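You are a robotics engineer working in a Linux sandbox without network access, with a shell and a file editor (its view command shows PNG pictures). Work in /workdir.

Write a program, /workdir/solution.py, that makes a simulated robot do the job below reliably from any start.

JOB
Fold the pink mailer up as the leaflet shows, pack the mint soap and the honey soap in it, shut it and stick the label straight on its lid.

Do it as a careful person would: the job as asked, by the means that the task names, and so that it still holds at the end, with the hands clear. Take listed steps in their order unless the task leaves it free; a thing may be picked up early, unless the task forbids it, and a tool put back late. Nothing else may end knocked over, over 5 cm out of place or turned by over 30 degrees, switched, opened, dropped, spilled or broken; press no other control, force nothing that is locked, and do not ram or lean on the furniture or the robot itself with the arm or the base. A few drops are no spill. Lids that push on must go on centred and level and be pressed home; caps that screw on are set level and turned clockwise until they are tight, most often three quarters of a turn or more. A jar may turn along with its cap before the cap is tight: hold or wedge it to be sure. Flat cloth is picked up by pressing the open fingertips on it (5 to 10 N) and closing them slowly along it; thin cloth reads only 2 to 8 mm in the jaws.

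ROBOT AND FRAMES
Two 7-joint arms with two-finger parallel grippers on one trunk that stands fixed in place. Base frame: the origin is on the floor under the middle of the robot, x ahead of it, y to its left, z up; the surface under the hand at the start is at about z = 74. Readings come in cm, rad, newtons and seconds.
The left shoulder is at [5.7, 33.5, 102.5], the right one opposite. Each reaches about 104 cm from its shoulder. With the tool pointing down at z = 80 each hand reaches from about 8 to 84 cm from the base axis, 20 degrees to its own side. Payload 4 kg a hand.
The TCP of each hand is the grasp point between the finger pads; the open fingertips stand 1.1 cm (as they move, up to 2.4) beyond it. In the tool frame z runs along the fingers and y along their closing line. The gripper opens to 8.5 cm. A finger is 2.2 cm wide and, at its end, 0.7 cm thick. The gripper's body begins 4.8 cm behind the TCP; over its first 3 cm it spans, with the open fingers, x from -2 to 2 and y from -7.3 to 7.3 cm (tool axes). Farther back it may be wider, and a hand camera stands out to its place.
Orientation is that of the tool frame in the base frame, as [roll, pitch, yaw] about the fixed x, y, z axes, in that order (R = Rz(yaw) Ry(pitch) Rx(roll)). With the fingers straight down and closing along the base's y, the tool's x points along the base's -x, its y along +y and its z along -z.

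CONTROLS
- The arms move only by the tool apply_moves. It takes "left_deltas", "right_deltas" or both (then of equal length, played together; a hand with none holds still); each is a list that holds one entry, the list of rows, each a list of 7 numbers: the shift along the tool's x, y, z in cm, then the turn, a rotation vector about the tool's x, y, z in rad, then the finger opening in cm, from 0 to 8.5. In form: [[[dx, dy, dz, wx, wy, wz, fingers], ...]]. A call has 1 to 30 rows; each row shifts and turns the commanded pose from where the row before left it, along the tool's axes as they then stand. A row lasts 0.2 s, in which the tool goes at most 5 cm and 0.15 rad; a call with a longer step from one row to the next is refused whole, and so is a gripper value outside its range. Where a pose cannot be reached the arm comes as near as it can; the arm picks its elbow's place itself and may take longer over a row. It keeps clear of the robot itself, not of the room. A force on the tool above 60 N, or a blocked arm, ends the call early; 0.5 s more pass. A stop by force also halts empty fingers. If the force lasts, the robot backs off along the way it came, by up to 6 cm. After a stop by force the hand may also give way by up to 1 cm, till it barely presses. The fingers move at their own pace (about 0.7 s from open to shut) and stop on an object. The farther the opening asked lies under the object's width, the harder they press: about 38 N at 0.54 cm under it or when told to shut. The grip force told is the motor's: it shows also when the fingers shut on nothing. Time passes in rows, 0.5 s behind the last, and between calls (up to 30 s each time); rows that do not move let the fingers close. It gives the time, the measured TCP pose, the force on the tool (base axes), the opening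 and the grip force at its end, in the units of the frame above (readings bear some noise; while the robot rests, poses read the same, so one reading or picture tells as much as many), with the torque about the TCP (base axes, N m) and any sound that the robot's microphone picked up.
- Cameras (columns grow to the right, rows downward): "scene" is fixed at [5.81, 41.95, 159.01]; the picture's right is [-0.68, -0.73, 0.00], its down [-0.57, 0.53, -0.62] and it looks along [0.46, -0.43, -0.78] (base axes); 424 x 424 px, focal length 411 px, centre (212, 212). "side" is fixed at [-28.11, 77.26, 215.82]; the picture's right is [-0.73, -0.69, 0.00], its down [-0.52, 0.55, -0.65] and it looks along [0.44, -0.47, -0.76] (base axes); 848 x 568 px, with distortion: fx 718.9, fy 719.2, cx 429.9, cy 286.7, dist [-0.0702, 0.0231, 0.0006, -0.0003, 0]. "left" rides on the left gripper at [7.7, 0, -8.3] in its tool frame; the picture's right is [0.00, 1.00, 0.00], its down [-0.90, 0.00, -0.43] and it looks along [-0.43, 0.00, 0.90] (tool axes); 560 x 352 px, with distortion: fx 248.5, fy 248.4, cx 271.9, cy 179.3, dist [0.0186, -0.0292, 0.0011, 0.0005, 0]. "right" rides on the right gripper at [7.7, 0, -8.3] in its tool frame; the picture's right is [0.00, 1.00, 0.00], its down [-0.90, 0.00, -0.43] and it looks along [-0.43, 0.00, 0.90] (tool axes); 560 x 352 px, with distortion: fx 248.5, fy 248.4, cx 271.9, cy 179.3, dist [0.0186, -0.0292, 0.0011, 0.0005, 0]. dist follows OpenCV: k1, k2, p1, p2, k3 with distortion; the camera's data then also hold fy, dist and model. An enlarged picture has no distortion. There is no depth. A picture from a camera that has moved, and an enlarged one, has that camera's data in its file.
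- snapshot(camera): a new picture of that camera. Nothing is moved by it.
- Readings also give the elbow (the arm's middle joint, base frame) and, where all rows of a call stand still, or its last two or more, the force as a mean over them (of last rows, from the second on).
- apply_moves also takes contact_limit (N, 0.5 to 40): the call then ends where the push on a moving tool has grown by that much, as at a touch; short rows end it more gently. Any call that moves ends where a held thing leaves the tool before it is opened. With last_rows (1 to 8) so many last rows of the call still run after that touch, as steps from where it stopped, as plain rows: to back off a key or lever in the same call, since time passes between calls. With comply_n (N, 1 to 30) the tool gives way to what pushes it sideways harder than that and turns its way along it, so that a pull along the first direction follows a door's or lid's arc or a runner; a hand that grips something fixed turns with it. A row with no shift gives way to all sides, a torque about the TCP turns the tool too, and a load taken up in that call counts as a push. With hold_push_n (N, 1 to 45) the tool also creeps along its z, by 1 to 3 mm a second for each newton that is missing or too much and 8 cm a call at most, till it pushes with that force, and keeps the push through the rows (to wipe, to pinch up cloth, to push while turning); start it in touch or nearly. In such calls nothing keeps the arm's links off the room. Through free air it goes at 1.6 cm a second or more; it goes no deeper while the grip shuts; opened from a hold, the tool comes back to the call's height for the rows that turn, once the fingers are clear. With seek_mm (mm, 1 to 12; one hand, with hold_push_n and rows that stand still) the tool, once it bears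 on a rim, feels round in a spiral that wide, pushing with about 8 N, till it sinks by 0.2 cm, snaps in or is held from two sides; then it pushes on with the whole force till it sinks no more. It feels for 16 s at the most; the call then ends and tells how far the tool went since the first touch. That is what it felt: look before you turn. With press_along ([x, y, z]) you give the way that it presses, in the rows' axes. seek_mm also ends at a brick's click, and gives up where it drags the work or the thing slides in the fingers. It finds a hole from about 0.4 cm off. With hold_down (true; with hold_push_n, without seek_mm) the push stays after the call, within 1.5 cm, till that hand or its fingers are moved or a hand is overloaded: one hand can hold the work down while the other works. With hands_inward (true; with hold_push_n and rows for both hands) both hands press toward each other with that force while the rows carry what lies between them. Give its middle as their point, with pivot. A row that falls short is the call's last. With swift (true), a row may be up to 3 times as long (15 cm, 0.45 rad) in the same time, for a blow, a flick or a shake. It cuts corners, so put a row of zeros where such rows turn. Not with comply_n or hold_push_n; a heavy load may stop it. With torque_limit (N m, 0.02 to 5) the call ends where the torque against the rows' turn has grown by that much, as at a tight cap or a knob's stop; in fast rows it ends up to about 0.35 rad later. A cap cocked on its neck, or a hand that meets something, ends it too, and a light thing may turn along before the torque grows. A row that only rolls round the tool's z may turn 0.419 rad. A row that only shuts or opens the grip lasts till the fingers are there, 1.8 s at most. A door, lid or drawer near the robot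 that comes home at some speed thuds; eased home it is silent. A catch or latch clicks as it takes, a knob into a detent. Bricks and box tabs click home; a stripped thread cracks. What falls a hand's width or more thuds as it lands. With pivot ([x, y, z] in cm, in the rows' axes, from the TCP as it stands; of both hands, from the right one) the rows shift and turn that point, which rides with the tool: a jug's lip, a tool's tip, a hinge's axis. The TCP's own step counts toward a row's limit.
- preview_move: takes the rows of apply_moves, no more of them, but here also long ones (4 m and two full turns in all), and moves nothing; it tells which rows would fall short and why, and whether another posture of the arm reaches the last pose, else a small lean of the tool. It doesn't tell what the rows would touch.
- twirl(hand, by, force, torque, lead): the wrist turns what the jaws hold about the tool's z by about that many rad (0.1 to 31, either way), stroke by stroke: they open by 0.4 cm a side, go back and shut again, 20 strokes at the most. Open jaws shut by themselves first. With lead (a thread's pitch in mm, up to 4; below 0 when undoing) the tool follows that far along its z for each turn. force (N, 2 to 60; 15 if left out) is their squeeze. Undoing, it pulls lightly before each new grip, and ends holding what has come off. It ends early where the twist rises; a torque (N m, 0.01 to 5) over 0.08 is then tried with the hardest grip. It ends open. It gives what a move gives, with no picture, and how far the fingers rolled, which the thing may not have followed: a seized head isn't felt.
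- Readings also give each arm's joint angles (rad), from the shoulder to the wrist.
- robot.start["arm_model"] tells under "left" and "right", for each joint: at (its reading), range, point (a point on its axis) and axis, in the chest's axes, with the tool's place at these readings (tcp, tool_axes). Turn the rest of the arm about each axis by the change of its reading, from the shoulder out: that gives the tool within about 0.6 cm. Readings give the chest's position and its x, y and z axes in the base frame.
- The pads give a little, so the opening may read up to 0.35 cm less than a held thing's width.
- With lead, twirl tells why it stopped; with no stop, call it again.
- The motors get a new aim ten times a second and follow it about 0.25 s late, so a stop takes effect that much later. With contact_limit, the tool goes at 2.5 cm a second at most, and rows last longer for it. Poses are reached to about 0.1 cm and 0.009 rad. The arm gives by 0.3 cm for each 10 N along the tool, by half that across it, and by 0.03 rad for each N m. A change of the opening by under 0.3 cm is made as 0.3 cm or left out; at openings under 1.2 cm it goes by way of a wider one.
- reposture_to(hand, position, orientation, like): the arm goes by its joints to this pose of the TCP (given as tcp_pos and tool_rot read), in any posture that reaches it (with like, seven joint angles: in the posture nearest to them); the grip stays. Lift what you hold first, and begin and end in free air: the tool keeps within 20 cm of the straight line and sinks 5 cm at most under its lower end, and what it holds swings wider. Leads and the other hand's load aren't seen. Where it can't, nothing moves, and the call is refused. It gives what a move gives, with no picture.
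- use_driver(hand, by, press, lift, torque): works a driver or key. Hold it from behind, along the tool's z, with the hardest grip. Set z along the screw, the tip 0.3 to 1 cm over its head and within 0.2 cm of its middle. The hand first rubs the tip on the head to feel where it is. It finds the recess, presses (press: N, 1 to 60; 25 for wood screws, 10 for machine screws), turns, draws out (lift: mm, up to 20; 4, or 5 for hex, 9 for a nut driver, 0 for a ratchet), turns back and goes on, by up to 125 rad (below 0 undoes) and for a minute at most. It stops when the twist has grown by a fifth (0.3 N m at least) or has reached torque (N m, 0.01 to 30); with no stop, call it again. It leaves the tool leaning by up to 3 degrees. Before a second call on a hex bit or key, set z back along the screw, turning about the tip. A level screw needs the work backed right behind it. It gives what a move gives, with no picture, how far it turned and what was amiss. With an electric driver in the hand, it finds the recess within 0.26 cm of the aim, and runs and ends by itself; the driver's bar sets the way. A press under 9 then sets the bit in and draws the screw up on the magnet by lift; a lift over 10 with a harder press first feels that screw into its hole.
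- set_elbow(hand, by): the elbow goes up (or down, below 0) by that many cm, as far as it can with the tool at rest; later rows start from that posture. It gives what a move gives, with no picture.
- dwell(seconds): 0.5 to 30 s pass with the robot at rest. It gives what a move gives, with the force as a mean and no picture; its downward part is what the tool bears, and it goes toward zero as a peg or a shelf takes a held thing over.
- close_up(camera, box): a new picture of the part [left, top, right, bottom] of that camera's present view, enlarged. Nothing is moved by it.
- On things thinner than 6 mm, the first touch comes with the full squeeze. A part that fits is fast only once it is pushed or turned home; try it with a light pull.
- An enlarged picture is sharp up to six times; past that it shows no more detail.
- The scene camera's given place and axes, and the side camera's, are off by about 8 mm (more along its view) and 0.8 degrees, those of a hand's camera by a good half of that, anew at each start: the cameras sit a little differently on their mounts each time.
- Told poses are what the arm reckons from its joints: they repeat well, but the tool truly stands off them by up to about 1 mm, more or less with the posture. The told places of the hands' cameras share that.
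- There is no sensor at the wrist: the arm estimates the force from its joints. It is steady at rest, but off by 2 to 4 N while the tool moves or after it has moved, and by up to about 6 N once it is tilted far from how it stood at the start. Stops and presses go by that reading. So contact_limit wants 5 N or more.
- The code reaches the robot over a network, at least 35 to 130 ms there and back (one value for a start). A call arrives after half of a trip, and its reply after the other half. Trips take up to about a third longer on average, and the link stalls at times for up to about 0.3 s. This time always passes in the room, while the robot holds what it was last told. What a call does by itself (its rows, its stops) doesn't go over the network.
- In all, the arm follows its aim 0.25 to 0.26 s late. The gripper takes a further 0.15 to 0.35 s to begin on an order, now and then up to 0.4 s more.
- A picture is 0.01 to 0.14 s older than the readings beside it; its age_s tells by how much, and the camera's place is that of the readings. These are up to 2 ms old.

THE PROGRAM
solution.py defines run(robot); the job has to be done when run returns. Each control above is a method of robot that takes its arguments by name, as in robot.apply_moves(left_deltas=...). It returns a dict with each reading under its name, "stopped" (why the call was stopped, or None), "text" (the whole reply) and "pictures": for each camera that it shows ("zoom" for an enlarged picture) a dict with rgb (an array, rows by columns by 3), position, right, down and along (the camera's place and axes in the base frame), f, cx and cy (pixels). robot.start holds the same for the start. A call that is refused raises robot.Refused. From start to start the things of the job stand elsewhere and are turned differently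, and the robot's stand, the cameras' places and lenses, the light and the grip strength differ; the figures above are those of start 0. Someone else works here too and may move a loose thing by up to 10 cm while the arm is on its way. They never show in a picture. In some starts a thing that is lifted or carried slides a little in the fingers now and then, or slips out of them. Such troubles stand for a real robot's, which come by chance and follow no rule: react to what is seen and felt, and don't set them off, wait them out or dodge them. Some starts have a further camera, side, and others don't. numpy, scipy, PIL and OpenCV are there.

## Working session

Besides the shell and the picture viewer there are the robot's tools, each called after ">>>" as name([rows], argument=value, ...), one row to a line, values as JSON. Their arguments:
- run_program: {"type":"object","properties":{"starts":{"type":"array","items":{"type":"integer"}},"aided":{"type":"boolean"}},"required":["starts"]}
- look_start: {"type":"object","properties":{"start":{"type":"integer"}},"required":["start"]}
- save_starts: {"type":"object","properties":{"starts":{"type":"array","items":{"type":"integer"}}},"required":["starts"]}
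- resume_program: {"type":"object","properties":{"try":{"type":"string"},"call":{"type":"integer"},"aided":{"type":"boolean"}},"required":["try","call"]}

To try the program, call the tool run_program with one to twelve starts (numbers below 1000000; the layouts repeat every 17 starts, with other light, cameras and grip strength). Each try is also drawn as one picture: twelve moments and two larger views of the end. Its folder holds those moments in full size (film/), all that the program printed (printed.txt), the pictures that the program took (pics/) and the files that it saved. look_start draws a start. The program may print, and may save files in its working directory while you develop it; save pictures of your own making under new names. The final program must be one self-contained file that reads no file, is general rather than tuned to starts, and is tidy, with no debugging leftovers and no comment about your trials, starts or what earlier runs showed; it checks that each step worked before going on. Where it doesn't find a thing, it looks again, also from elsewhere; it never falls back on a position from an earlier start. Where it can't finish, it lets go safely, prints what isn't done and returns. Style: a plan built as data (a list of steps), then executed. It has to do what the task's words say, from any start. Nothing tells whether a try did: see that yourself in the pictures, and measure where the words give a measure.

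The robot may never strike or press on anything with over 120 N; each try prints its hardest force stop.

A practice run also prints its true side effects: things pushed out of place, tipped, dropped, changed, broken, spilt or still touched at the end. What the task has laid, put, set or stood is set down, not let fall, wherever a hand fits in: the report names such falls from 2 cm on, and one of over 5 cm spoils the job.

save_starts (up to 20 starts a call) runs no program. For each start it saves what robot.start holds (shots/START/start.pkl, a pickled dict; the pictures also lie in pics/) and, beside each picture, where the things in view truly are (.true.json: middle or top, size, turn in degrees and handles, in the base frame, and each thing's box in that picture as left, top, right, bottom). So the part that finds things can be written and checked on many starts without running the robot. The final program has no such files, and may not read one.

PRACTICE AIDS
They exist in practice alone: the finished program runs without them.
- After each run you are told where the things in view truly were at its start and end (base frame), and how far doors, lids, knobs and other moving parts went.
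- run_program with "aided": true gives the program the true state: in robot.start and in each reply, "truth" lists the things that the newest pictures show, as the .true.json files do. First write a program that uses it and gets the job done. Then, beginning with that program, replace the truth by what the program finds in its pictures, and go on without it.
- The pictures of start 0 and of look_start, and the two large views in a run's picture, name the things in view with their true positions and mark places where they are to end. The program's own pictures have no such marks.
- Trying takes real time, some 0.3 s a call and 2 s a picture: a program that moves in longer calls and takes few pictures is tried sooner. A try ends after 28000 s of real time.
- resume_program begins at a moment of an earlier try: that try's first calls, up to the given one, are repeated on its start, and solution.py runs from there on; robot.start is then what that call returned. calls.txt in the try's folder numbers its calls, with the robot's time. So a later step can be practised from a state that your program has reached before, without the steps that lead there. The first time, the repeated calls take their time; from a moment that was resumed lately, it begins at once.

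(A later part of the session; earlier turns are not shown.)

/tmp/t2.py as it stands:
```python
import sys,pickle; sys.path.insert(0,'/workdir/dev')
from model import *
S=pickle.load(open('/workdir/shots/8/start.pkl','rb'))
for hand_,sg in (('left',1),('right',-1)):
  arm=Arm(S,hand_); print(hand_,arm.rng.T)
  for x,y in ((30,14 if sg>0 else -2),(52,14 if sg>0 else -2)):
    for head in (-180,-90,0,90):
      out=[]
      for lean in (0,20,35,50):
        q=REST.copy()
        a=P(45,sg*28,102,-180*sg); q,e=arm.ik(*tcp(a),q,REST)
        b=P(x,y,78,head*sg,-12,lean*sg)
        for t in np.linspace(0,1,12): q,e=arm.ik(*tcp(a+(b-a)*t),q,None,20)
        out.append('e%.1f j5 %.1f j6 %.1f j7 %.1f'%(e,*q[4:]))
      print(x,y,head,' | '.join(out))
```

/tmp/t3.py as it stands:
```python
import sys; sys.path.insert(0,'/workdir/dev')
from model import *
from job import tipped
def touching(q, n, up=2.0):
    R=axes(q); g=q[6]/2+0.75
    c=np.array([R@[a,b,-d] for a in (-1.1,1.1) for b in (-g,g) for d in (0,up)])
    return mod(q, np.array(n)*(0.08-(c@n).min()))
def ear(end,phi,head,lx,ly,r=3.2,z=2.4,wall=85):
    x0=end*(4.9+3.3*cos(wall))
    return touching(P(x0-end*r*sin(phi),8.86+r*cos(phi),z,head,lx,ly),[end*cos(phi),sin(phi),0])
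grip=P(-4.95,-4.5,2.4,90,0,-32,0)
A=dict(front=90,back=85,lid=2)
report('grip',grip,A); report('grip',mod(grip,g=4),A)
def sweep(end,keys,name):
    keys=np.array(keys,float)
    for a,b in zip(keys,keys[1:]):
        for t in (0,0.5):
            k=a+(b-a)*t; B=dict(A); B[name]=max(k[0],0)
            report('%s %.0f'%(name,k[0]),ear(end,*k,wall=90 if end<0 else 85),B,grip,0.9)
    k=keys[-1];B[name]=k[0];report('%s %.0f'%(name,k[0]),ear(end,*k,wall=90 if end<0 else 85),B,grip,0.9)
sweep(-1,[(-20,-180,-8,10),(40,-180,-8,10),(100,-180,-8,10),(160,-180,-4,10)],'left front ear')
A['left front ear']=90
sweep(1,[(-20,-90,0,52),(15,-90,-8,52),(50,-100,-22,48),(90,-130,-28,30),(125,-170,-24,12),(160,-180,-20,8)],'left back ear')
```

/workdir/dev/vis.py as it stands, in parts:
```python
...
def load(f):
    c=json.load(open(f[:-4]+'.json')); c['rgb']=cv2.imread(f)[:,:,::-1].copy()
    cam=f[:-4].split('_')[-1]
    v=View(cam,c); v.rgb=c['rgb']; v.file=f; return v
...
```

```bash
cd /workdir && cat dev/base.py
```

```text
import math, time
from collections import namedtuple
import numpy as np
import cv2
from scipy.spatial.transform import Rotation as Rot
np.set_printoptions(precision=2, suppress=True, linewidth=200)
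HANDS = ('left', 'right')
SIDE = {'left': 1, 'right': -1}
UP = np.array([0, 0, 1.0])
sin = lambda d: math.sin(math.radians(d))
cos = lambda d: math.cos(math.radians(d))

def unit(v):
    v = np.asarray(v, float)
    return v / np.linalg.norm(v)

def rz(deg):
    return Rot.from_euler('z', deg, degrees=True).as_matrix()

def tip_len(g):
    return 1.08 + math.sqrt(5.75 ** 2 - (g / 2 - 0.55) ** 2) - 4.4

# a pose is [x, y, z of the fingertips, heading, lean x, lean y, opening]; the wrist leans toward (lean x, lean y) by its length in degrees
def P(x, y, z, head, lx=0, ly=0, g=0):
    return np.array([x, y, z, head, lx, ly, g], float)

def axes(q):
    return Rot.from_rotvec([-q[5], q[4], 0], degrees=True).as_matrix() @ rz(q[3]) @ np.diag([1.0, -1, -1])

def tcp(q):
    R = axes(q)
    return q[:3] - R[:, 2] * tip_len(q[6]), R

def from_tcp(p, R, g, near):
    up = -R[:, 2]
    a = math.degrees(math.atan2(np.hypot(up[0], up[1]), up[2]))
    l = a * up[:2] / max(np.hypot(up[0], up[1]), 1e-9)
    X = Rot.from_rotvec([-l[1], l[0], 0], degrees=True).as_matrix().T @ R
    hd = math.degrees(math.atan2(X[1, 0], X[0, 0]))
    hd = near + (hd - near + 180) % 360 - 180
    return np.r_[p + R[:, 2] * tip_len(g), hd, l, g]

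def mod(q, d=None, **kw):
    q = np.array(q, float)
    if d is not None: q[:3] += d
    for k, v in kw.items(): q[['x', 'y', 'z', 'head', 'lx', 'ly', 'g'].index(k)] = v
    return q

class Frame:
    def __init__(s, x, y, z, yaw):
        s.c = np.array([x, y, z], float); s.yaw = yaw; s.M = rz(yaw)
    def pt(s, x, y, z):
        return s.c + s.M @ [x, y, z]
    def __call__(s, x, y, z, head, lx=0, ly=0, g=0):
        return np.r_[s.pt(x, y, z), head + s.yaw, s.M[:2, :2] @ [lx, ly], g]
    def loc(s, p):
        return s.M.T @ (p - s.c)

class Arm:
    def __init__(s, start, h):
        m = start['arm_model'][h]
        s.at = np.array(m['at']); s.rng = np.array(m['range'])
        s.pt = np.array(m['point']) + start['chest position']; s.ax = np.array([unit(a) for a in m['axis']])
        s.tcp = np.array(m['tcp']) + start['chest position']; s.R = np.array(m['tool_axes']).T
    def fk(s, q):
        R, t = np.eye(3), np.zeros(3)
        P, A = [], []
        turns = Rot.from_rotvec(s.ax * (np.asarray(q) - s.at)[:, None]).as_matrix()
        for p, a, Q in zip(s.pt, s.ax, turns):
            P.append(R @ p + t); A.append(R @ a)
            t = t + R @ (p - Q @ p); R = R @ Q
        return R @ s.tcp + t, R @ s.R, np.array(P), np.array(A)
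    def ik(s, p, R, q, rest=None, iters=60):
        q = np.array(q, float)
        for i in range(iters):
            x, X, P, A = s.fk(q)
            e = np.r_[(p - x) / 30, Rot.from_matrix(R @ X.T).as_rotvec()]
            J = np.vstack([np.cross(A, x - P).T / 30, A.T])
            Ji = J.T @ np.linalg.inv(J @ J.T + 1e-3 * np.eye(6))
            d = Ji @ e
            if rest is not None and i < iters - 8:
                d += (np.eye(7) - Ji @ J) @ (0.2 * (rest - q) * np.array([1, 1, 1, 0, .3, .3, 0]))
            q = np.clip(q + d * min(1, 0.4 / (np.abs(d).max() + 1e-9)), s.rng[:, 0] + 0.03, s.rng[:, 1] - 0.03)
            if np.abs(d).max() < 1e-4: break
        x, X, P, A = s.fk(q)
        return q, np.linalg.norm(p - x) + 30 * np.linalg.norm(Rot.from_matrix(R @ X.T).as_rotvec())

REST = np.array([-0.2, 0.55, -0.8, 1.45, 0.4, 1.3, 2.45])

class Bot:
    def __init__(s, robot):
        s.r = robot
        s.last = robot.start
        s.t0 = time.time()
        s.cmd = {}
        s.quiet = True; s.sounds = []; s.log = []
        s.F = Frame(0, 0, 0, 0)
        s.first = robot.start
        if 'time' not in s.last: s.last = robot.dwell(seconds=0.5)
        if 'arm_model' not in robot.start or 'side' not in robot.start.get('pictures', {}):
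            import pickle; s.first = pickle.load(open('/workdir/shots/8/start.pkl', 'rb'))
        for h in HANDS:
            s.sync(h)
    def now(s, h):
        """heading is kept within the wrist's range: about -45 +- 180 (left), 45 +- 180 (right)"""
        g = s.last[h + '_grip_width']
        return from_tcp(np.array(s.last[h + '_tcp_pos'], float), Rot.from_euler('xyz', s.last[h + '_tool_rot']).as_matrix(), 0.0 if g < 0.2 else min(8.5, g), s.cmd[h][3] if h in s.cmd else -45 * SIDE[h])
    def sync(s, h):
        s.cmd[h] = s.now(h)
    def force(s, h):
        return np.array(s.last[h + '_wrist_force'])
    def home(s):
        for h in HANDS:
            a = P(45, SIDE[h] * 28, 102, -180 * SIDE[h], g=8.5)
            p, R = tcp(a)
            q, e = Arm(s.first, h).ik(p, R, REST, REST)
            s.last = s.r.reposture_to(hand=h, position=p.tolist(), orientation=Rot.from_matrix(R).as_euler('xyz').tolist(), like=q.tolist())
            s.cmd[h] = a
    def ready(s, h, a):
        arm = Arm(s.first, h); q = REST; b = P(45, SIDE[h] * 28, 102, -90 * SIDE[h], g=a[6])
        for t in np.linspace(0, 1, 5):
            q, e = arm.ik(*tcp(b + (a - b) * t), q, REST, 20)
        p, R = tcp(mod(a, g=s.cmd[h][6]))
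        s.last = s.r.reposture_to(hand=h, position=p.tolist(), orientation=Rot.from_matrix(R).as_euler('xyz').tolist(), like=q.tolist())
        s.cmd[h] = mod(a, g=s.cmd[h][6])
        if e > 0.1: print('   ready', h, q, e)
    def move(s, step=4.0, turn=8.0, rest=0, **kw):
        ways = {h: np.atleast_2d(kw.pop(h)) for h in HANDS if h in kw}
        m = max(len(w) for w in ways.values())
        seq = {h: [s.cmd[h]] for h in ways}
        for k in range(m):
            leg = {h: (seq[h][-1], way[min(k, len(way) - 1)]) for h, way in ways.items()}
            n = 1
            for a, c in leg.values():
                ang = abs(c[3] - a[3]) + np.linalg.norm(c[4:6] - a[4:6])
                if np.linalg.norm(c[4:6] - a[4:6]) > 1: ang = max(ang * 0.75, math.degrees(Rot.from_matrix(axes(a).T @ axes(c)).magnitude()))
                n = max(n, math.ceil(max(np.linalg.norm(c[:3] - a[:3]) / step, ang / turn) - 1e-6))
            while True:
                new = {h: [a + (c - a) * i / n for i in range(n + 1)] for h, (a, c) in leg.items()}
                if all(Rot.from_matrix(axes(u).T @ axes(v)).magnitude() < 0.148 for w in new.values() for u, v in zip(w, w[1:])): break
                n += 1
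            for h in new: seq[h] += new[h][1:]
        seq = {h: v + [v[-1]] * rest for h, v in seq.items()}
        total = len(next(iter(seq.values()))) - 1
        for i in range(0, total, 30):
            args = {}
            for h, v in seq.items():
                part = [tcp(q) + (q[6],) for q in v[i:i + 31]]
                args[h + '_deltas'] = [[[float(x) for x in np.r_[a[1].T @ (c[0] - a[0]), Rot.from_matrix(a[1].T @ c[1]).as_rotvec(), c[2]]] for a, c in zip(part, part[1:])]]
            s.last = s.r.apply_moves(**args, **kw)
            for h, v in seq.items():
                s.cmd[h] = v[min(i + 30, total)]
            short = 'out of reach' in s.last['text']
            s.sounds += [l[:200] for l in s.last['text'].split('\n') if l.strip() and not l.startswith(('time', 'left_', 'right_', 'chest', 'left joints', 'right joints'))]
            s.log.append((s.last['time'], {h: (s.cmd[h], s.last[h + '_joint angles']) for h in HANDS}))
            if 'left the tool' in (s.last['stopped'] or ''):
                print('   (left the tool)')
                rest_ = {}
                for h, v in seq.items():
                    s.sync(h); s.cmd[h][6] = v[i][6]
                    k = min(range(i, min(i + 30, total) + 1), key=lambda k: np.linalg.norm(v[k][:3] - s.cmd[h][:3]))
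                    rest_[h] = v[min(k + 1, total):]
                return s.move(step=step, turn=turn, **rest_, **kw)
            if s.last['stopped'] or short:
                for h, v in seq.items():
                    x = np.array(s.last[h + '_tcp_pos'])
                    best = None
                    for a, c in zip(v[i:i + 30], v[i + 1:i + 31]):
                        pa, d = tcp(a)[0], tcp(c)[0] - tcp(a)[0]
                        t = np.clip((x - pa) @ d / max(d @ d, 1e-9), 0, 1)
                        e = np.linalg.norm(pa + t * d - x)
                        if best is None or e < best[0]: best = e, a + t * (c - a)
                    s.cmd[h] = best[1]
                if short or 'as much as was asked' not in s.last['stopped']:
                    for h in ways: s.say(h)
                    raise RuntimeError(s.last['text'][-600:] if short else s.last['stopped'])
                break
        if not s.quiet:
            for h in ways: s.say(h)
        return s.last['stopped']
    def by(s, h, d=None, step=4.0, rest=0, **kw):
        return s.move(**{h: mod(s.cmd[h], d, **kw)}, step=step, rest=rest)
    def touch(s, h, down=2.0, press=0.0, limit=5):
        s.move(**{h: mod(s.cmd[h], -UP * down)}, step=0.3, contact_limit=limit)
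        z = s.now(h)[2]
        if press: s.by(h, -UP * press)
        return z
    def hold(s, h, q, press=0.8):
        s.move(**{h: [mod(q, UP * 6), mod(q, UP * 0.5)]})
        s.move(**{h: mod(q, -UP * press)}, step=0.6)
    def frame(s):
        t = {t['name']: t for t in s.last['truth']}['pink mailer']
        s.F = Frame(t['centre'][0], t['centre'][1], 74.0, (t['yaw'] + 90 + 180) % 360 - 180)
        return s.F
    def say(s, h):
        L = s.last
        extra = [l[:150] for l in L['text'].split('\n') if not l.startswith(('time', 'left_', 'right_', 'chest', 'left joints', 'right joints'))]
        print('t%.1f' % L['time'], h[0], s.F.loc(s.now(h)[:3]), 'e', s.F.M.T @ (np.array(L[h + '_tcp_pos']) - tcp(s.cmd[h])[0]), 'F', (s.F.M.T @ s.force(h)).round(1), 'g', L[h + '_grip_width'], 'oF', (s.F.M.T @ s.force(HANDS[h == 'left'])).round(0), *['touch' if 'as much as was asked' in e else e for e in extra], s.state())
    def state(s, rep=None):
        T = {t['name']: t for t in (rep or s.last).get('truth', [])}
        out = []
        for n, t in sorted(T.items()):
            if 'now' in t and abs(t['now']) > 0.6:
                out.append('%s %.0f' % (''.join(w[0] for w in n.split()[2:]) + ('g' if 'wing' in n else ''), t['now']))
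        if 'pink mailer' in T:
            t = T['pink mailer']
            out.append('box %s %.0f/%s' % (s.F.loc(np.array(t['centre'])).round(1), (t['yaw'] + 90 - s.F.yaw + 180) % 360 - 180, t['tilt']))
        return '| ' + ' '.join(out)
    def zoom(s, cam, point, half=20):
        if cam in HANDS:
            p, R = tcp(s.now(cam)); c = dict(s.first['pictures'][cam])
            c.update(position=p + R @ [7.7, 0, -8.3], right=R[:, 1], down=R @ [-0.903, 0, -0.43], along=R @ [-0.43, 0, 0.903])
        else: c = s.first['pictures'][cam]
        d = np.asarray(point, float) - c['position']
        z = d @ c['along']
        u, v, w = c['cx'] + c['f'] * (d @ c['right']) / z, c['cy'] + c['f'] * (d @ c['down']) / z, c['f'] * half / z
        H, W = c['rgb'].shape[:2]
        hh = w * H / W
        r = s.r.close_up(camera=cam, box=[int(max(0, u - w)), int(max(0, v - hh)), int(min(W, u + w)), int(min(H, v + hh))])
        print('   pic', s.state(r))
        return r
    def ang(s, name):
        for t in s.last.get('truth', []):
            if t['name'] == 'pink mailer ' + name: return t['now']
```

View /workdir/start0/pics/000_side.png

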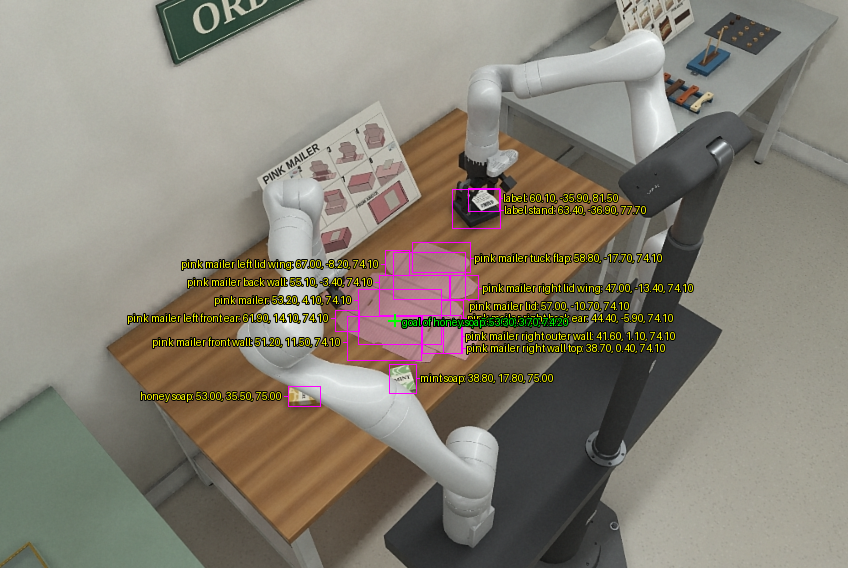

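View /workdir/start0/pics/000_scene.png

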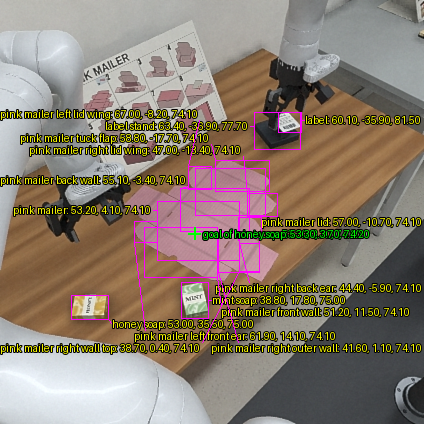

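```bash
cd /workdir && cat solution.py | tail -40; cat dev/vis.py dev/t2.py dev/t3.py dev/model.py dev/show.sh dev/mont.py; ls runs | tail -40
```

```text
        for first in range(0, len(rows[side]) - 1, 30):
            batch = {hand: poses[first:first + 31] for hand, poses in rows.items()}
            try:
                self.reading = self.robot.apply_moves(**{NAME[hand] + '_deltas': [self.deltas(poses)] for hand, poses in batch.items()})
            except self.robot.Refused as refusal:
                raise Trouble(f'a move was refused: {refusal}')
            self.heard += self.reading['text']
            self.aim.update({hand: poses[-1] for hand, poses in batch.items()})
            stop = self.reading['stopped'] or ('a pose is out of reach' if 'out of reach' in self.reading['text'] else None)
            if stop:
                self.take_stock()
                if 'left the tool' not in stop:
                    raise Trouble(stop)
                passed = np.argmin([np.linalg.norm(q[:3] - self.aim[side][:3]) for q in batch[side]])
                rest = {hand: poses[min(first + passed + 1, len(poses) - 1):] for hand, poses in rows.items()}
                return self.move(side, rest[side], rest.get(-side), step, most_turn)

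    @staticmethod
    def deltas(poses):
        tcps = [to_tcp(q) for q in poses]
        return [np.r_[axes.T @ (goal - point), Rotation.from_matrix(axes.T @ goal_axes).as_rotvec(), q[6]].tolist()
                for (point, axes), (goal, goal_axes), q in zip(tcps, tcps[1:], poses[1:])]

    def grip(self, side, opening, settle=2):
        self.move(side, opened(self.aim[side], opening), settle=settle)

    def lift(self, side, height, step=4.0):
        self.move(side, shifted(self.aim[side], UP * height), step=step)

    def back_off(self, side, distance):
        self.move(side, offset(self.aim[side], z=distance))

def run(robot):
    h = Hands(robot)
    for side in BOTH:
        h.reposture(side, pose(42, side * 24, 106, -180 * side, 8, 15 * side))
    for k, (x, y, z, hd, lx, ly) in enumerate(((42, 24, 106, -180, 8, 15), (46, 22, 104, -90, 0, 38), (48, 22, 106, 0, -25, 12))):
        h.move(1, pose(x, y, z, hd, lx, ly, 8.5), pose(x, -y, z, -hd, lx, -ly, 8.5), settle=2)
        for side in BOTH: robot.snapshot(camera=NAME[side])
        print(h.reading['time'], h.reading['left_joint angles'], h.reading['right_joint angles'])
import json,glob,sys,time,os
src=''.join(open(f).read() for f in sorted(glob.glob('/workdir/src/[1-9]*.py')))
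exec(compile(src,'main','exec'))
np.set_printoptions(precision=2, suppress=True, linewidth=200)
def load(f):
    c=json.load(open(f[:-4]+'.json')); c['rgb']=cv2.imread(f)[:,:,::-1].copy()
    cam=f[:-4].split('_')[-1]
    v=View(cam,c); v.rgb=c['rgb']; v.file=f; return v
def views_of(run,lo=1,hi=9999):
    return [load(f) for f in sorted(glob.glob(run+'/pics/*.png'),key=lambda f:int(os.path.basename(f).split('_')[0])) if lo<=int(os.path.basename(f).split('_')[0])<=hi and ('left' in f or 'right' in f)]
def truth(s):
    T={}
    for f in glob.glob(f'/workdir/shots/{s%17}/pics/*.true.json'):
        for t in json.load(open(f))['things']: T[t['name']]=t
    return T
def overlay(v,items,mounts,k=2):
    im=cv2.resize(v.rgb[...,::-1],None,fx=k,fy=k,interpolation=cv2.INTER_CUBIC)
    for parts,colour,state in items:
        solids=corners(parts,state); w,n=v.outline(solids,mounts)
        if not len(w): continue
        p=v.project(w@np.vstack(solids),mounts); g,c,kn=v.edges(colour,p,n,3)
        for q,gg,cc,kk in zip(p,g,c,kn):
            col=(0,255,0) if cc>.3 and abs(gg)<1 else (0,255,255) if cc>.3 and abs(gg)<2 else (0,0,255) if kk else (255,0,0)
            cv2.circle(im,tuple(((q+.5)*k-.5).round().astype(int)),1,col,-1)
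    return im
def grid(ims,cols,out='/workdir/pics/m.png'):
    ims=list(ims)
    while len(ims)%cols: ims.append(ims[0]*0)
    cv2.imwrite(out,np.vstack([np.hstack(ims[i:i+cols]) for i in range(0,len(ims),cols)]))
exec(open('/workdir/dev/vis.py').read())
k=32; X,Y=np.meshgrid(np.arange(26.5,-11.5,-1/k),np.arange(22,-1,-1/k))
acc=0;wt=0
for run in sorted(glob.glob('/workdir/runs/047_*')):
    s=int(run.split('start')[-1]); T=truth(s); V=views_of(run); S=Sight(); t=T['pink mailer']
    if s==12: continue
    st,ag=S.calibrate(V,dict(x=t['centre'][0],y=t['centre'][1],z=74,yaw=t['yaw']+90))
    print(s,np.array([st['x']-t['centre'][0],st['y']-t['centre'][1],st['z']-74,wrap(st['yaw']-90-t['yaw'])]),round(ag,2),np.array(list(S.mounts.values())))
    for v in V:
        for m in (1,-1):
            P=Frame.of(st).points(np.stack([X,m*Y,X*0+.08],-1)); uv=v.project(P,S.mounts)
            a,b=(sample(i,uv) for i in v.maps['pink']); acc=acc+a; wt=wt+a+b
im=acc/np.maximum(wt,1e-3); np.save('/workdir/dev/mean.npy',im)
out=cv2.cvtColor((im*200+55).astype(np.uint8),cv2.COLOR_GRAY2BGR)
c=cv2.findContours((im>.5).astype(np.uint8),cv2.RETR_LIST,cv2.CHAIN_APPROX_NONE)[0]
cv2.drawContours(out,c,-1,(0,160,0),1)
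for p in MAILER.values():
    q=p.corners[:len(p.corners)//2]; cv2.polylines(out,[np.c_[(26.5-q[:,0])*k*16,(22-q[:,1])*k*16].round().astype(np.int32)],True,(0,0,255),1,shift=4)
cv2.imwrite('/workdir/pics/m.png',out)
big=max(c,key=len); print([(round(26.5-u/k,2),round(22-v/k,2)) for u,v in cv2.approxPolyDP(big,1.6,True)[:,0]])
exec(open('/workdir/dev/vis.py').read())
data=[(int(run.split('start')[-1]),views_of(run)) for run in sorted(glob.glob('/workdir/runs/047_*'))]
for SP,SZ in ((.5,1),(.5,.001),(.1,.05),(.05,.03)):
    print(SP,SZ)
    for s,V in data:
        T=truth(s); S=Sight(); t=T['pink mailer']
        st,ag=S.calibrate(V,dict(x=t['centre'][0],y=t['centre'][1],z=74,yaw=t['yaw']+90))
        one=[S.fit([v],MAILER,'pink',st,dict(x=3,y=3,yaw=10))[0] for v in V]
        print(s,np.array([st['x']-t['centre'][0],st['y']-t['centre'][1],st['z']-74,wrap(st['yaw']-90-t['yaw'])]),round(ag,2),np.array([[o[k]-st[k] for k in ('x','y','yaw')] for o in one]).std(0),np.array(list(S.mounts.values())))
from base import *
CARD = 0.16
def mirror(pts): return pts + [(x, -y) for x, y in pts[::-1]]
# name: parent, hinge point, hinge axis (fold is positive), outline in the flat blank
PANELS = {
    'base': (None, (0, 0), (1, 0), mirror([(-4.91, 9.09), (4.9, 9.09)])),
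    'front': ('base', (-4.91, 0), (0, 1), mirror([(-10.46, 8.86), (-4.91, 8.86)])),
    'back': ('base', (4.9, 0), (0, -1), mirror([(4.9, 8.86), (10.52, 8.86)])),
    'lid': ('back', (10.52, 0), (0, -1), mirror([(10.52, 8.26), (20.06, 8.26)])),
    'tuck': ('lid', (20.06, 0), (0, -1), mirror([(20.06, 7.9), (23.1, 7.9), (24.6, 7.25), (25.25, 5.7)])),
}
for side, n in ((1, 'left'), (-1, 'right')):
    for name, parent, y, pts in (
            ('front ear', 'front', 8.86, [(-10.46, 8.86), (-10.2, 11.0), (-8.85, 13.4), (-5.15, 13.4), (-5.15, 8.86)]),
            ('back ear', 'back', 8.86, [(10.46, 8.86), (10.2, 11.0), (8.85, 13.4), (5.15, 13.4), (5.15, 8.86)]),
            ('outer', 'base', 9.09, [(-5, 9.09), (-5, 14.68), (5, 14.68), (5, 9.09)]),
            ('top', n + ' outer', 14.68, [(-4.85, 14.68), (-4.85, 15.16), (4.85, 15.16), (4.85, 14.68)]),
            ('inner', n + ' top', 15.16, [(-4.7, 15.16), (-4.4, 20.7), (4.4, 20.7), (4.7, 15.16)]),
            ('wing', 'lid', 8.26, [(10.72, 8.26), (10.82, 9.16), (11.17, 9.96), (11.77, 10.76), (12.52, 11.46), (13.52, 12.26), (14.72, 12.96), (17.87, 12.96), (19.67, 8.26)])):
        PANELS[n + ' ' + name] = (parent, (0, side * y), (side, 0), [(x, side * v) for x, v in pts])

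def placed(angles):
    """name -> (R, t): flat blank coordinates (z from the card's middle) to the box frame"""
    out = {}
    for name, (parent, point, axis, _) in PANELS.items():
        a = angles.get(name, angles.get(name.split(' ', 1)[-1], 0))
        R = Rot.from_rotvec(np.r_[axis, 0] * a, degrees=True).as_matrix(); p = np.r_[point, 0]
        Rp, tp = out[parent] if parent else (np.eye(3), np.array([0, 0, CARD / 2]))
        out[name] = Rp @ R, tp + Rp @ (p - R @ p)
    return out

def prism(poly, x0, x1, step=0.35):
    """surface points of a (y, z) polygon drawn out along x"""
    poly = np.array(poly, float); edge = np.vstack([np.linspace(a, b, int(np.linalg.norm(b - a) / step) + 2) for a, b in zip(poly, np.roll(poly, -1, 0))])
    xs = np.linspace(x0, x1, int((x1 - x0) / step) + 2)
    pts = [np.c_[np.full(len(edge), x), edge] for x in xs]
    lo, hi = poly.min(0), poly.max(0)
    grid = np.array([(y, z) for y in np.arange(lo[0], hi[0], step) for z in np.arange(lo[1], hi[1], step) if cv2.pointPolygonTest(poly.astype(np.float32), (y, z), False) > 0]).reshape(-1, 2)
    return np.vstack(pts + [np.c_[np.full(len(grid), x), grid] for x in (x0, x1)])
def bar(a, b, r):
    a, b = np.array(a), np.array(b); d = unit(b - a) * r; n = np.array([-d[1], d[0]])
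    return [a + n, a + (n - d) * .7, a - d, a - (n + d) * .7, a - n, b - n, b + (d - n) * .7, b + d, b + (n + d) * .7, b + n]
rect = lambda y0, y1, z0, z1: [(y0, z0), (y1, z0), (y1, z1), (y0, z1)]
def cyl(r, z0, z1): return np.array([(r * cos(a), r * sin(a), z) for a in range(0, 360, 6) for z in np.arange(z0, z1 + .01, 0.5)] + [(q * cos(a), q * sin(a), z1) for a in range(0, 360, 10) for q in np.arange(.5, r, .5)])
_cache = {}
def hand(g):
    """parts as points in the tool frame, z from the TCP"""
    g = round(g, 1)
    if g in _cache: return _cache[g]
    t = tip_len(g); h = g / 2; Z = -13.86
    joint = np.array([h + 0.77, t - 4.45]); outer = joint + [1.8, -0.65]
    a = math.atan2(4.4, 3.7) - math.atan2(joint[1] - Z - 6.09, joint[0] - 1.32)
    knee = np.array([3.06 + 3.15 * math.cos(a) - .376 * math.sin(a), Z + 5.49 - 3.15 * math.sin(a) - .376 * math.cos(a)])
    one = {'pad': prism(rect(h, h + .75, t - 3.75, t), -1.1, 1.1),
           'link': np.vstack([prism([(h + .75, t - 1.5), (h + 1.4, t - 3.75), outer + [.3, .55], outer + [.6, -.3], joint + [-.55, -.4], (h + .3, t - 3.75)], -.8, .8),
                              prism(bar(outer, knee, .62), -1.35, 1.35), prism(bar((3.06, Z + 5.49), knee, .6), -.8, .8)]),
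           'knuckle': prism(bar((1.32, Z + 6.09), joint, .6), -1.95, 1.95)}
    parts = {k + s: v * [1, m, 1] for k, v in one.items() for s, m in (('+', 1), ('-', -1))}
    parts['body'] = np.vstack([cyl(3.75, Z - 1, Z + 4.5), prism(rect(-3.8, 3.8, Z + 4.5, Z + 7.3), -3, 3, .5)])
    parts['wrist'] = cyl(4.6, Z - 18, Z - 1)
    parts['cam'] = np.vstack([prism(rect(-2.1, 2.1, -11.5, -7.5), 6.2, 10.2, .5), prism(rect(-1, 1, -13, -11), 3.7, 8, .5)])
    parts['box'] = prism(rect(-2, 2, -13.6, -9.6), -7.5, -3.7, .5)
    parts['vision'] = prism(rect(-4.6, 4.6, -18.5, -15.3), 3, 7.4, .5)
    _cache[g] = parts
    return parts
def world(q):
    p, R = tcp(q)
    return {k: v @ R.T + p for k, v in hand(q[6]).items()}
def gaps(q, angles, below=0.6):
    out = {}
    W = world(q)
    for name, (R, t) in placed(angles).items():
        poly = np.array(PANELS[name][3]); e = np.roll(poly, -1, 0) - poly
        n = np.c_[e[:, 1], -e[:, 0]] / np.linalg.norm(e, axis=1)[:, None]
        if ((poly.mean(0) - poly[0]) @ n[0]) > 0: n = -n
        for part, pts in W.items():
            L = (pts - t) @ R
            near = np.abs(L[:, 2]) < below + .1
            if not near.any(): continue
            L = L[near]; d = (L[:, :2] @ n.T - (poly * n).sum(1)).max(1)
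            gap = np.hypot(np.maximum(d, 0), np.maximum(np.abs(L[:, 2]) - CARD / 2, 0)).min()
            if gap < below: out[part + ':' + name] = gap
    for part, pts in W.items():
        if pts[:, 2].min() < (below if part.startswith('pad') else 2.6): out[part + ':table'] = pts[:, 2].min()
    return out
def between(a, b):
    from scipy.spatial import cKDTree
    A, B = (np.vstack(list(world(q).values()))[::3] for q in (a, b))
    return cKDTree(A).query(B)[0].min()
def report(tag, q, angles, other=None, below=0.6):
    print(tag, ' '.join('%s %.1f' % kv for kv in gaps(q, angles, below).items()), '' if other is None else '| hands %.1f' % between(q, other))
def draw(items, path='/workdir/pics/m.png', k=9):
    """items: (poses, angles); three views each: from the front, from the side, from above"""
    rows = []
    for poses, angles in items:
        views = []
        for ax, ay, org in (((0, -1, 0), (0, 0, -1), (24, 25)), ((1, 0, 0), (0, 0, -1), (22, 25))):
            im = np.full((26 * k, 48 * k, 3), 255, np.uint8)
            pr = lambda p: np.c_[(p @ ax + org[0]) * k, (p @ ay + org[1]) * k].astype(int)
            for q in poses:
                for n, pts in world(q).items():
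                    for u, v in pr(pts):
                        if 0 <= u < im.shape[1] and 0 <= v < im.shape[0]: im[v, u] = (0, 0, 0) if n.startswith('pad') else (160, 160, 160)
            for name, (R, t) in placed(angles).items():
                poly = np.array(PANELS[name][3]); cv2.polylines(im, [pr(np.c_[poly, 0 * poly[:, 0]] @ R.T + t)], True, (120, 0, 220), 1)
            views.append(im)
        rows.append(np.vstack(views))
    cv2.imwrite(path, np.hstack(rows))
#!/bin/bash
# show.sh [cols] [width] [run]
d=${3:-$(ls -d /workdir/runs/* | tail -1)}
python3 /workdir/dev/mont.py /workdir/pics/m.png ${1:-3} ${2:-450} $(ls $d/pics/*.png | grep -v '/000_')
import sys,cv2,numpy as np
def mont(files,out,cols=3,w=560,h=None):
    ims=[]
    for f in files:
        i=cv2.imread(f)
        i=cv2.resize(i,(w,int(round(i.shape[0]*w/i.shape[1]))),interpolation=cv2.INTER_AREA if i.shape[1]>w else cv2.INTER_CUBIC)
        cv2.putText(i,f.split('/')[-1][:-4],(3,12),0,0.45,(0,255,255),1)
        ims.append(i)
    rows=[]
    for k in range(0,len(ims),cols):
        r=ims[k:k+cols]; H=max(i.shape[0] for i in r)
        r=[np.pad(i,((0,H-i.shape[0]),(0,0),(0,0))) for i in r]
        while len(r)<cols: r.append(r[0]*0)
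        rows.append(np.hstack(r))
    cv2.imwrite(out,np.vstack(rows))
if __name__=='__main__':
    mont(sys.argv[4:],sys.argv[1],int(sys.argv[2]),int(sys.argv[3]))
019_start22
019_start6
020_start6
021_start1
021_start16
021_start23
022_start1
023_start1
024_start1
025_start1
026_start1
027_start1
028_start1
029_start1
030_start1
031_start1
032_start1
033_start1
034_start1
035_start1
036_start12
036_start2
036_start5
036_start9
037_start1
038_start1
039_start1
040_start1
041_start1
042_start1
043_start1
044_start1
047_start10
047_start11
047_start12
047_start14
047_start2
047_start3
047_start4
047_start5
```

```bash
cd /workdir && ls runs/047_start2/pics && python3 dev/mont.py pics/m.png 3 520 $(ls runs/047_start2/pics/*.png | grep -v '/000_[lr]') && ls shots/2/pics && python3 - <<'E'
import json
for s in range(17):
    T={}
    import glob
    for f in glob.glob(f'/workdir/shots/{s}/pics/*.true.json'):
        for t in json.load(open(f))['things']: T[t['name']]=t
    print(s, [(n[:5], [round(v) for v in T[n]['centre'][:2]], round(T[n]['yaw']+(90 if n=='pink mailer' else 0))) for n in ('pink mailer','mint soap','honey soap','label') if n in T], [n for n in T if not n.startswith('pink') and 'soap' not in n and 'label' not in n])
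E
```

```text
000_left.json
000_left.png
000_right.json
000_right.png
000_scene.json
000_scene.png
000_side.json
000_side.png
005_left.json
005_left.png
006_right.json
006_right.png
009_left.json
009_left.png
010_right.json
010_right.png
012_left.json
012_left.png
013_right.json
013_right.png
000_left.json
000_left.png
000_left.true.json
000_right.json
000_right.png
000_right.true.json
000_scene.json
000_scene.png
000_scene.true.json
000_side.json
000_side.png
000_side.true.json
0 [('pink ', [53, 4], -75), ('mint ', [39, 18], 150), ('honey', [53, 36], -131), ('label', [60, -36], -107)] []
1 [('pink ', [44, 4], 17), ('mint ', [59, 30], 132), ('honey', [47, 34], 43), ('label', [59, -26], -76)] []
2 [('pink ', [33, 5], 33), ('mint ', [35, 36], -26), ('honey', [50, 23], 15), ('label', [40, -31], -98)] ['mailer leaflet']
3 [('pink ', [36, 8], 49), ('mint ', [31, 37], 166), ('honey', [42, 44], -176), ('label', [31, -18], -124)] []
4 [('pink ', [53, 21], 196), ('mint ', [40, 39], -98), ('honey', [67, 44], -5), ('label', [42, -29], -68)] []
5 [('pink ', [56, 5], -1), ('mint ', [61, 31], -138), ('honey', [52, 30], 7), ('label', [53, -28], -60)] []
6 [('pink ', [41, -4], 4), ('mint ', [46, 30], 86), ('honey', [32, 27], -114), ('label', [58, -24], -65)] []
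7 [('pink ', [39, -14], -37), ('mint ', [36, 32], -43), ('honey', [62, 18], 121), ('label', [44, -42], -116)] []
8 [('pink ', [40, 3], -2), ('mint ', [58, 31], -158), ('honey', [47, 41], -120), ('label', [51, -25], -98)] []
9 [('pink ', [44, 0], -60), ('mint ', [48, 24], -151), ('honey', [38, 18], 16), ('label', [41, -41], -72)] []
10 [('pink ', [45, -16], -43), ('mint ', [41, 14], -117), ('honey', [68, 14], -68), ('label', [51, -43], -118)] []
11 [('pink ', [39, 5], -81), ('mint ', [46, 38], 132), ('honey', [34, 30], -157), ('label', [30, -29], -70)] ['mailer leaflet']
12 [('pink ', [51, 1], 268), ('mint ', [51, 21], -113), ('honey', [64, 22], -167), ('label', [59, -35], -92)] []
13 [('pink ', [45, 1], 67), ('mint ', [37, 33], -110), ('honey', [60, 40], 107), ('label', [42, -32], -79)] []
14 [('pink ', [50, -8], 166), ('mint ', [42, 33], -119), ('honey', [31, 14], 26), ('label', [39, -33], -122)] []
15 [('pink ', [52, 1], 170), ('mint ', [42, 27], 62), ('honey', [32, 28], 88), ('label', [36, -31], -100)] []
16 [('pink ', [33, -3], -2), ('mint ', [42, 30], 71), ('honey', [55, 16], 30), ('label', [43, -36], -75)] ['mailer leaflet']
```

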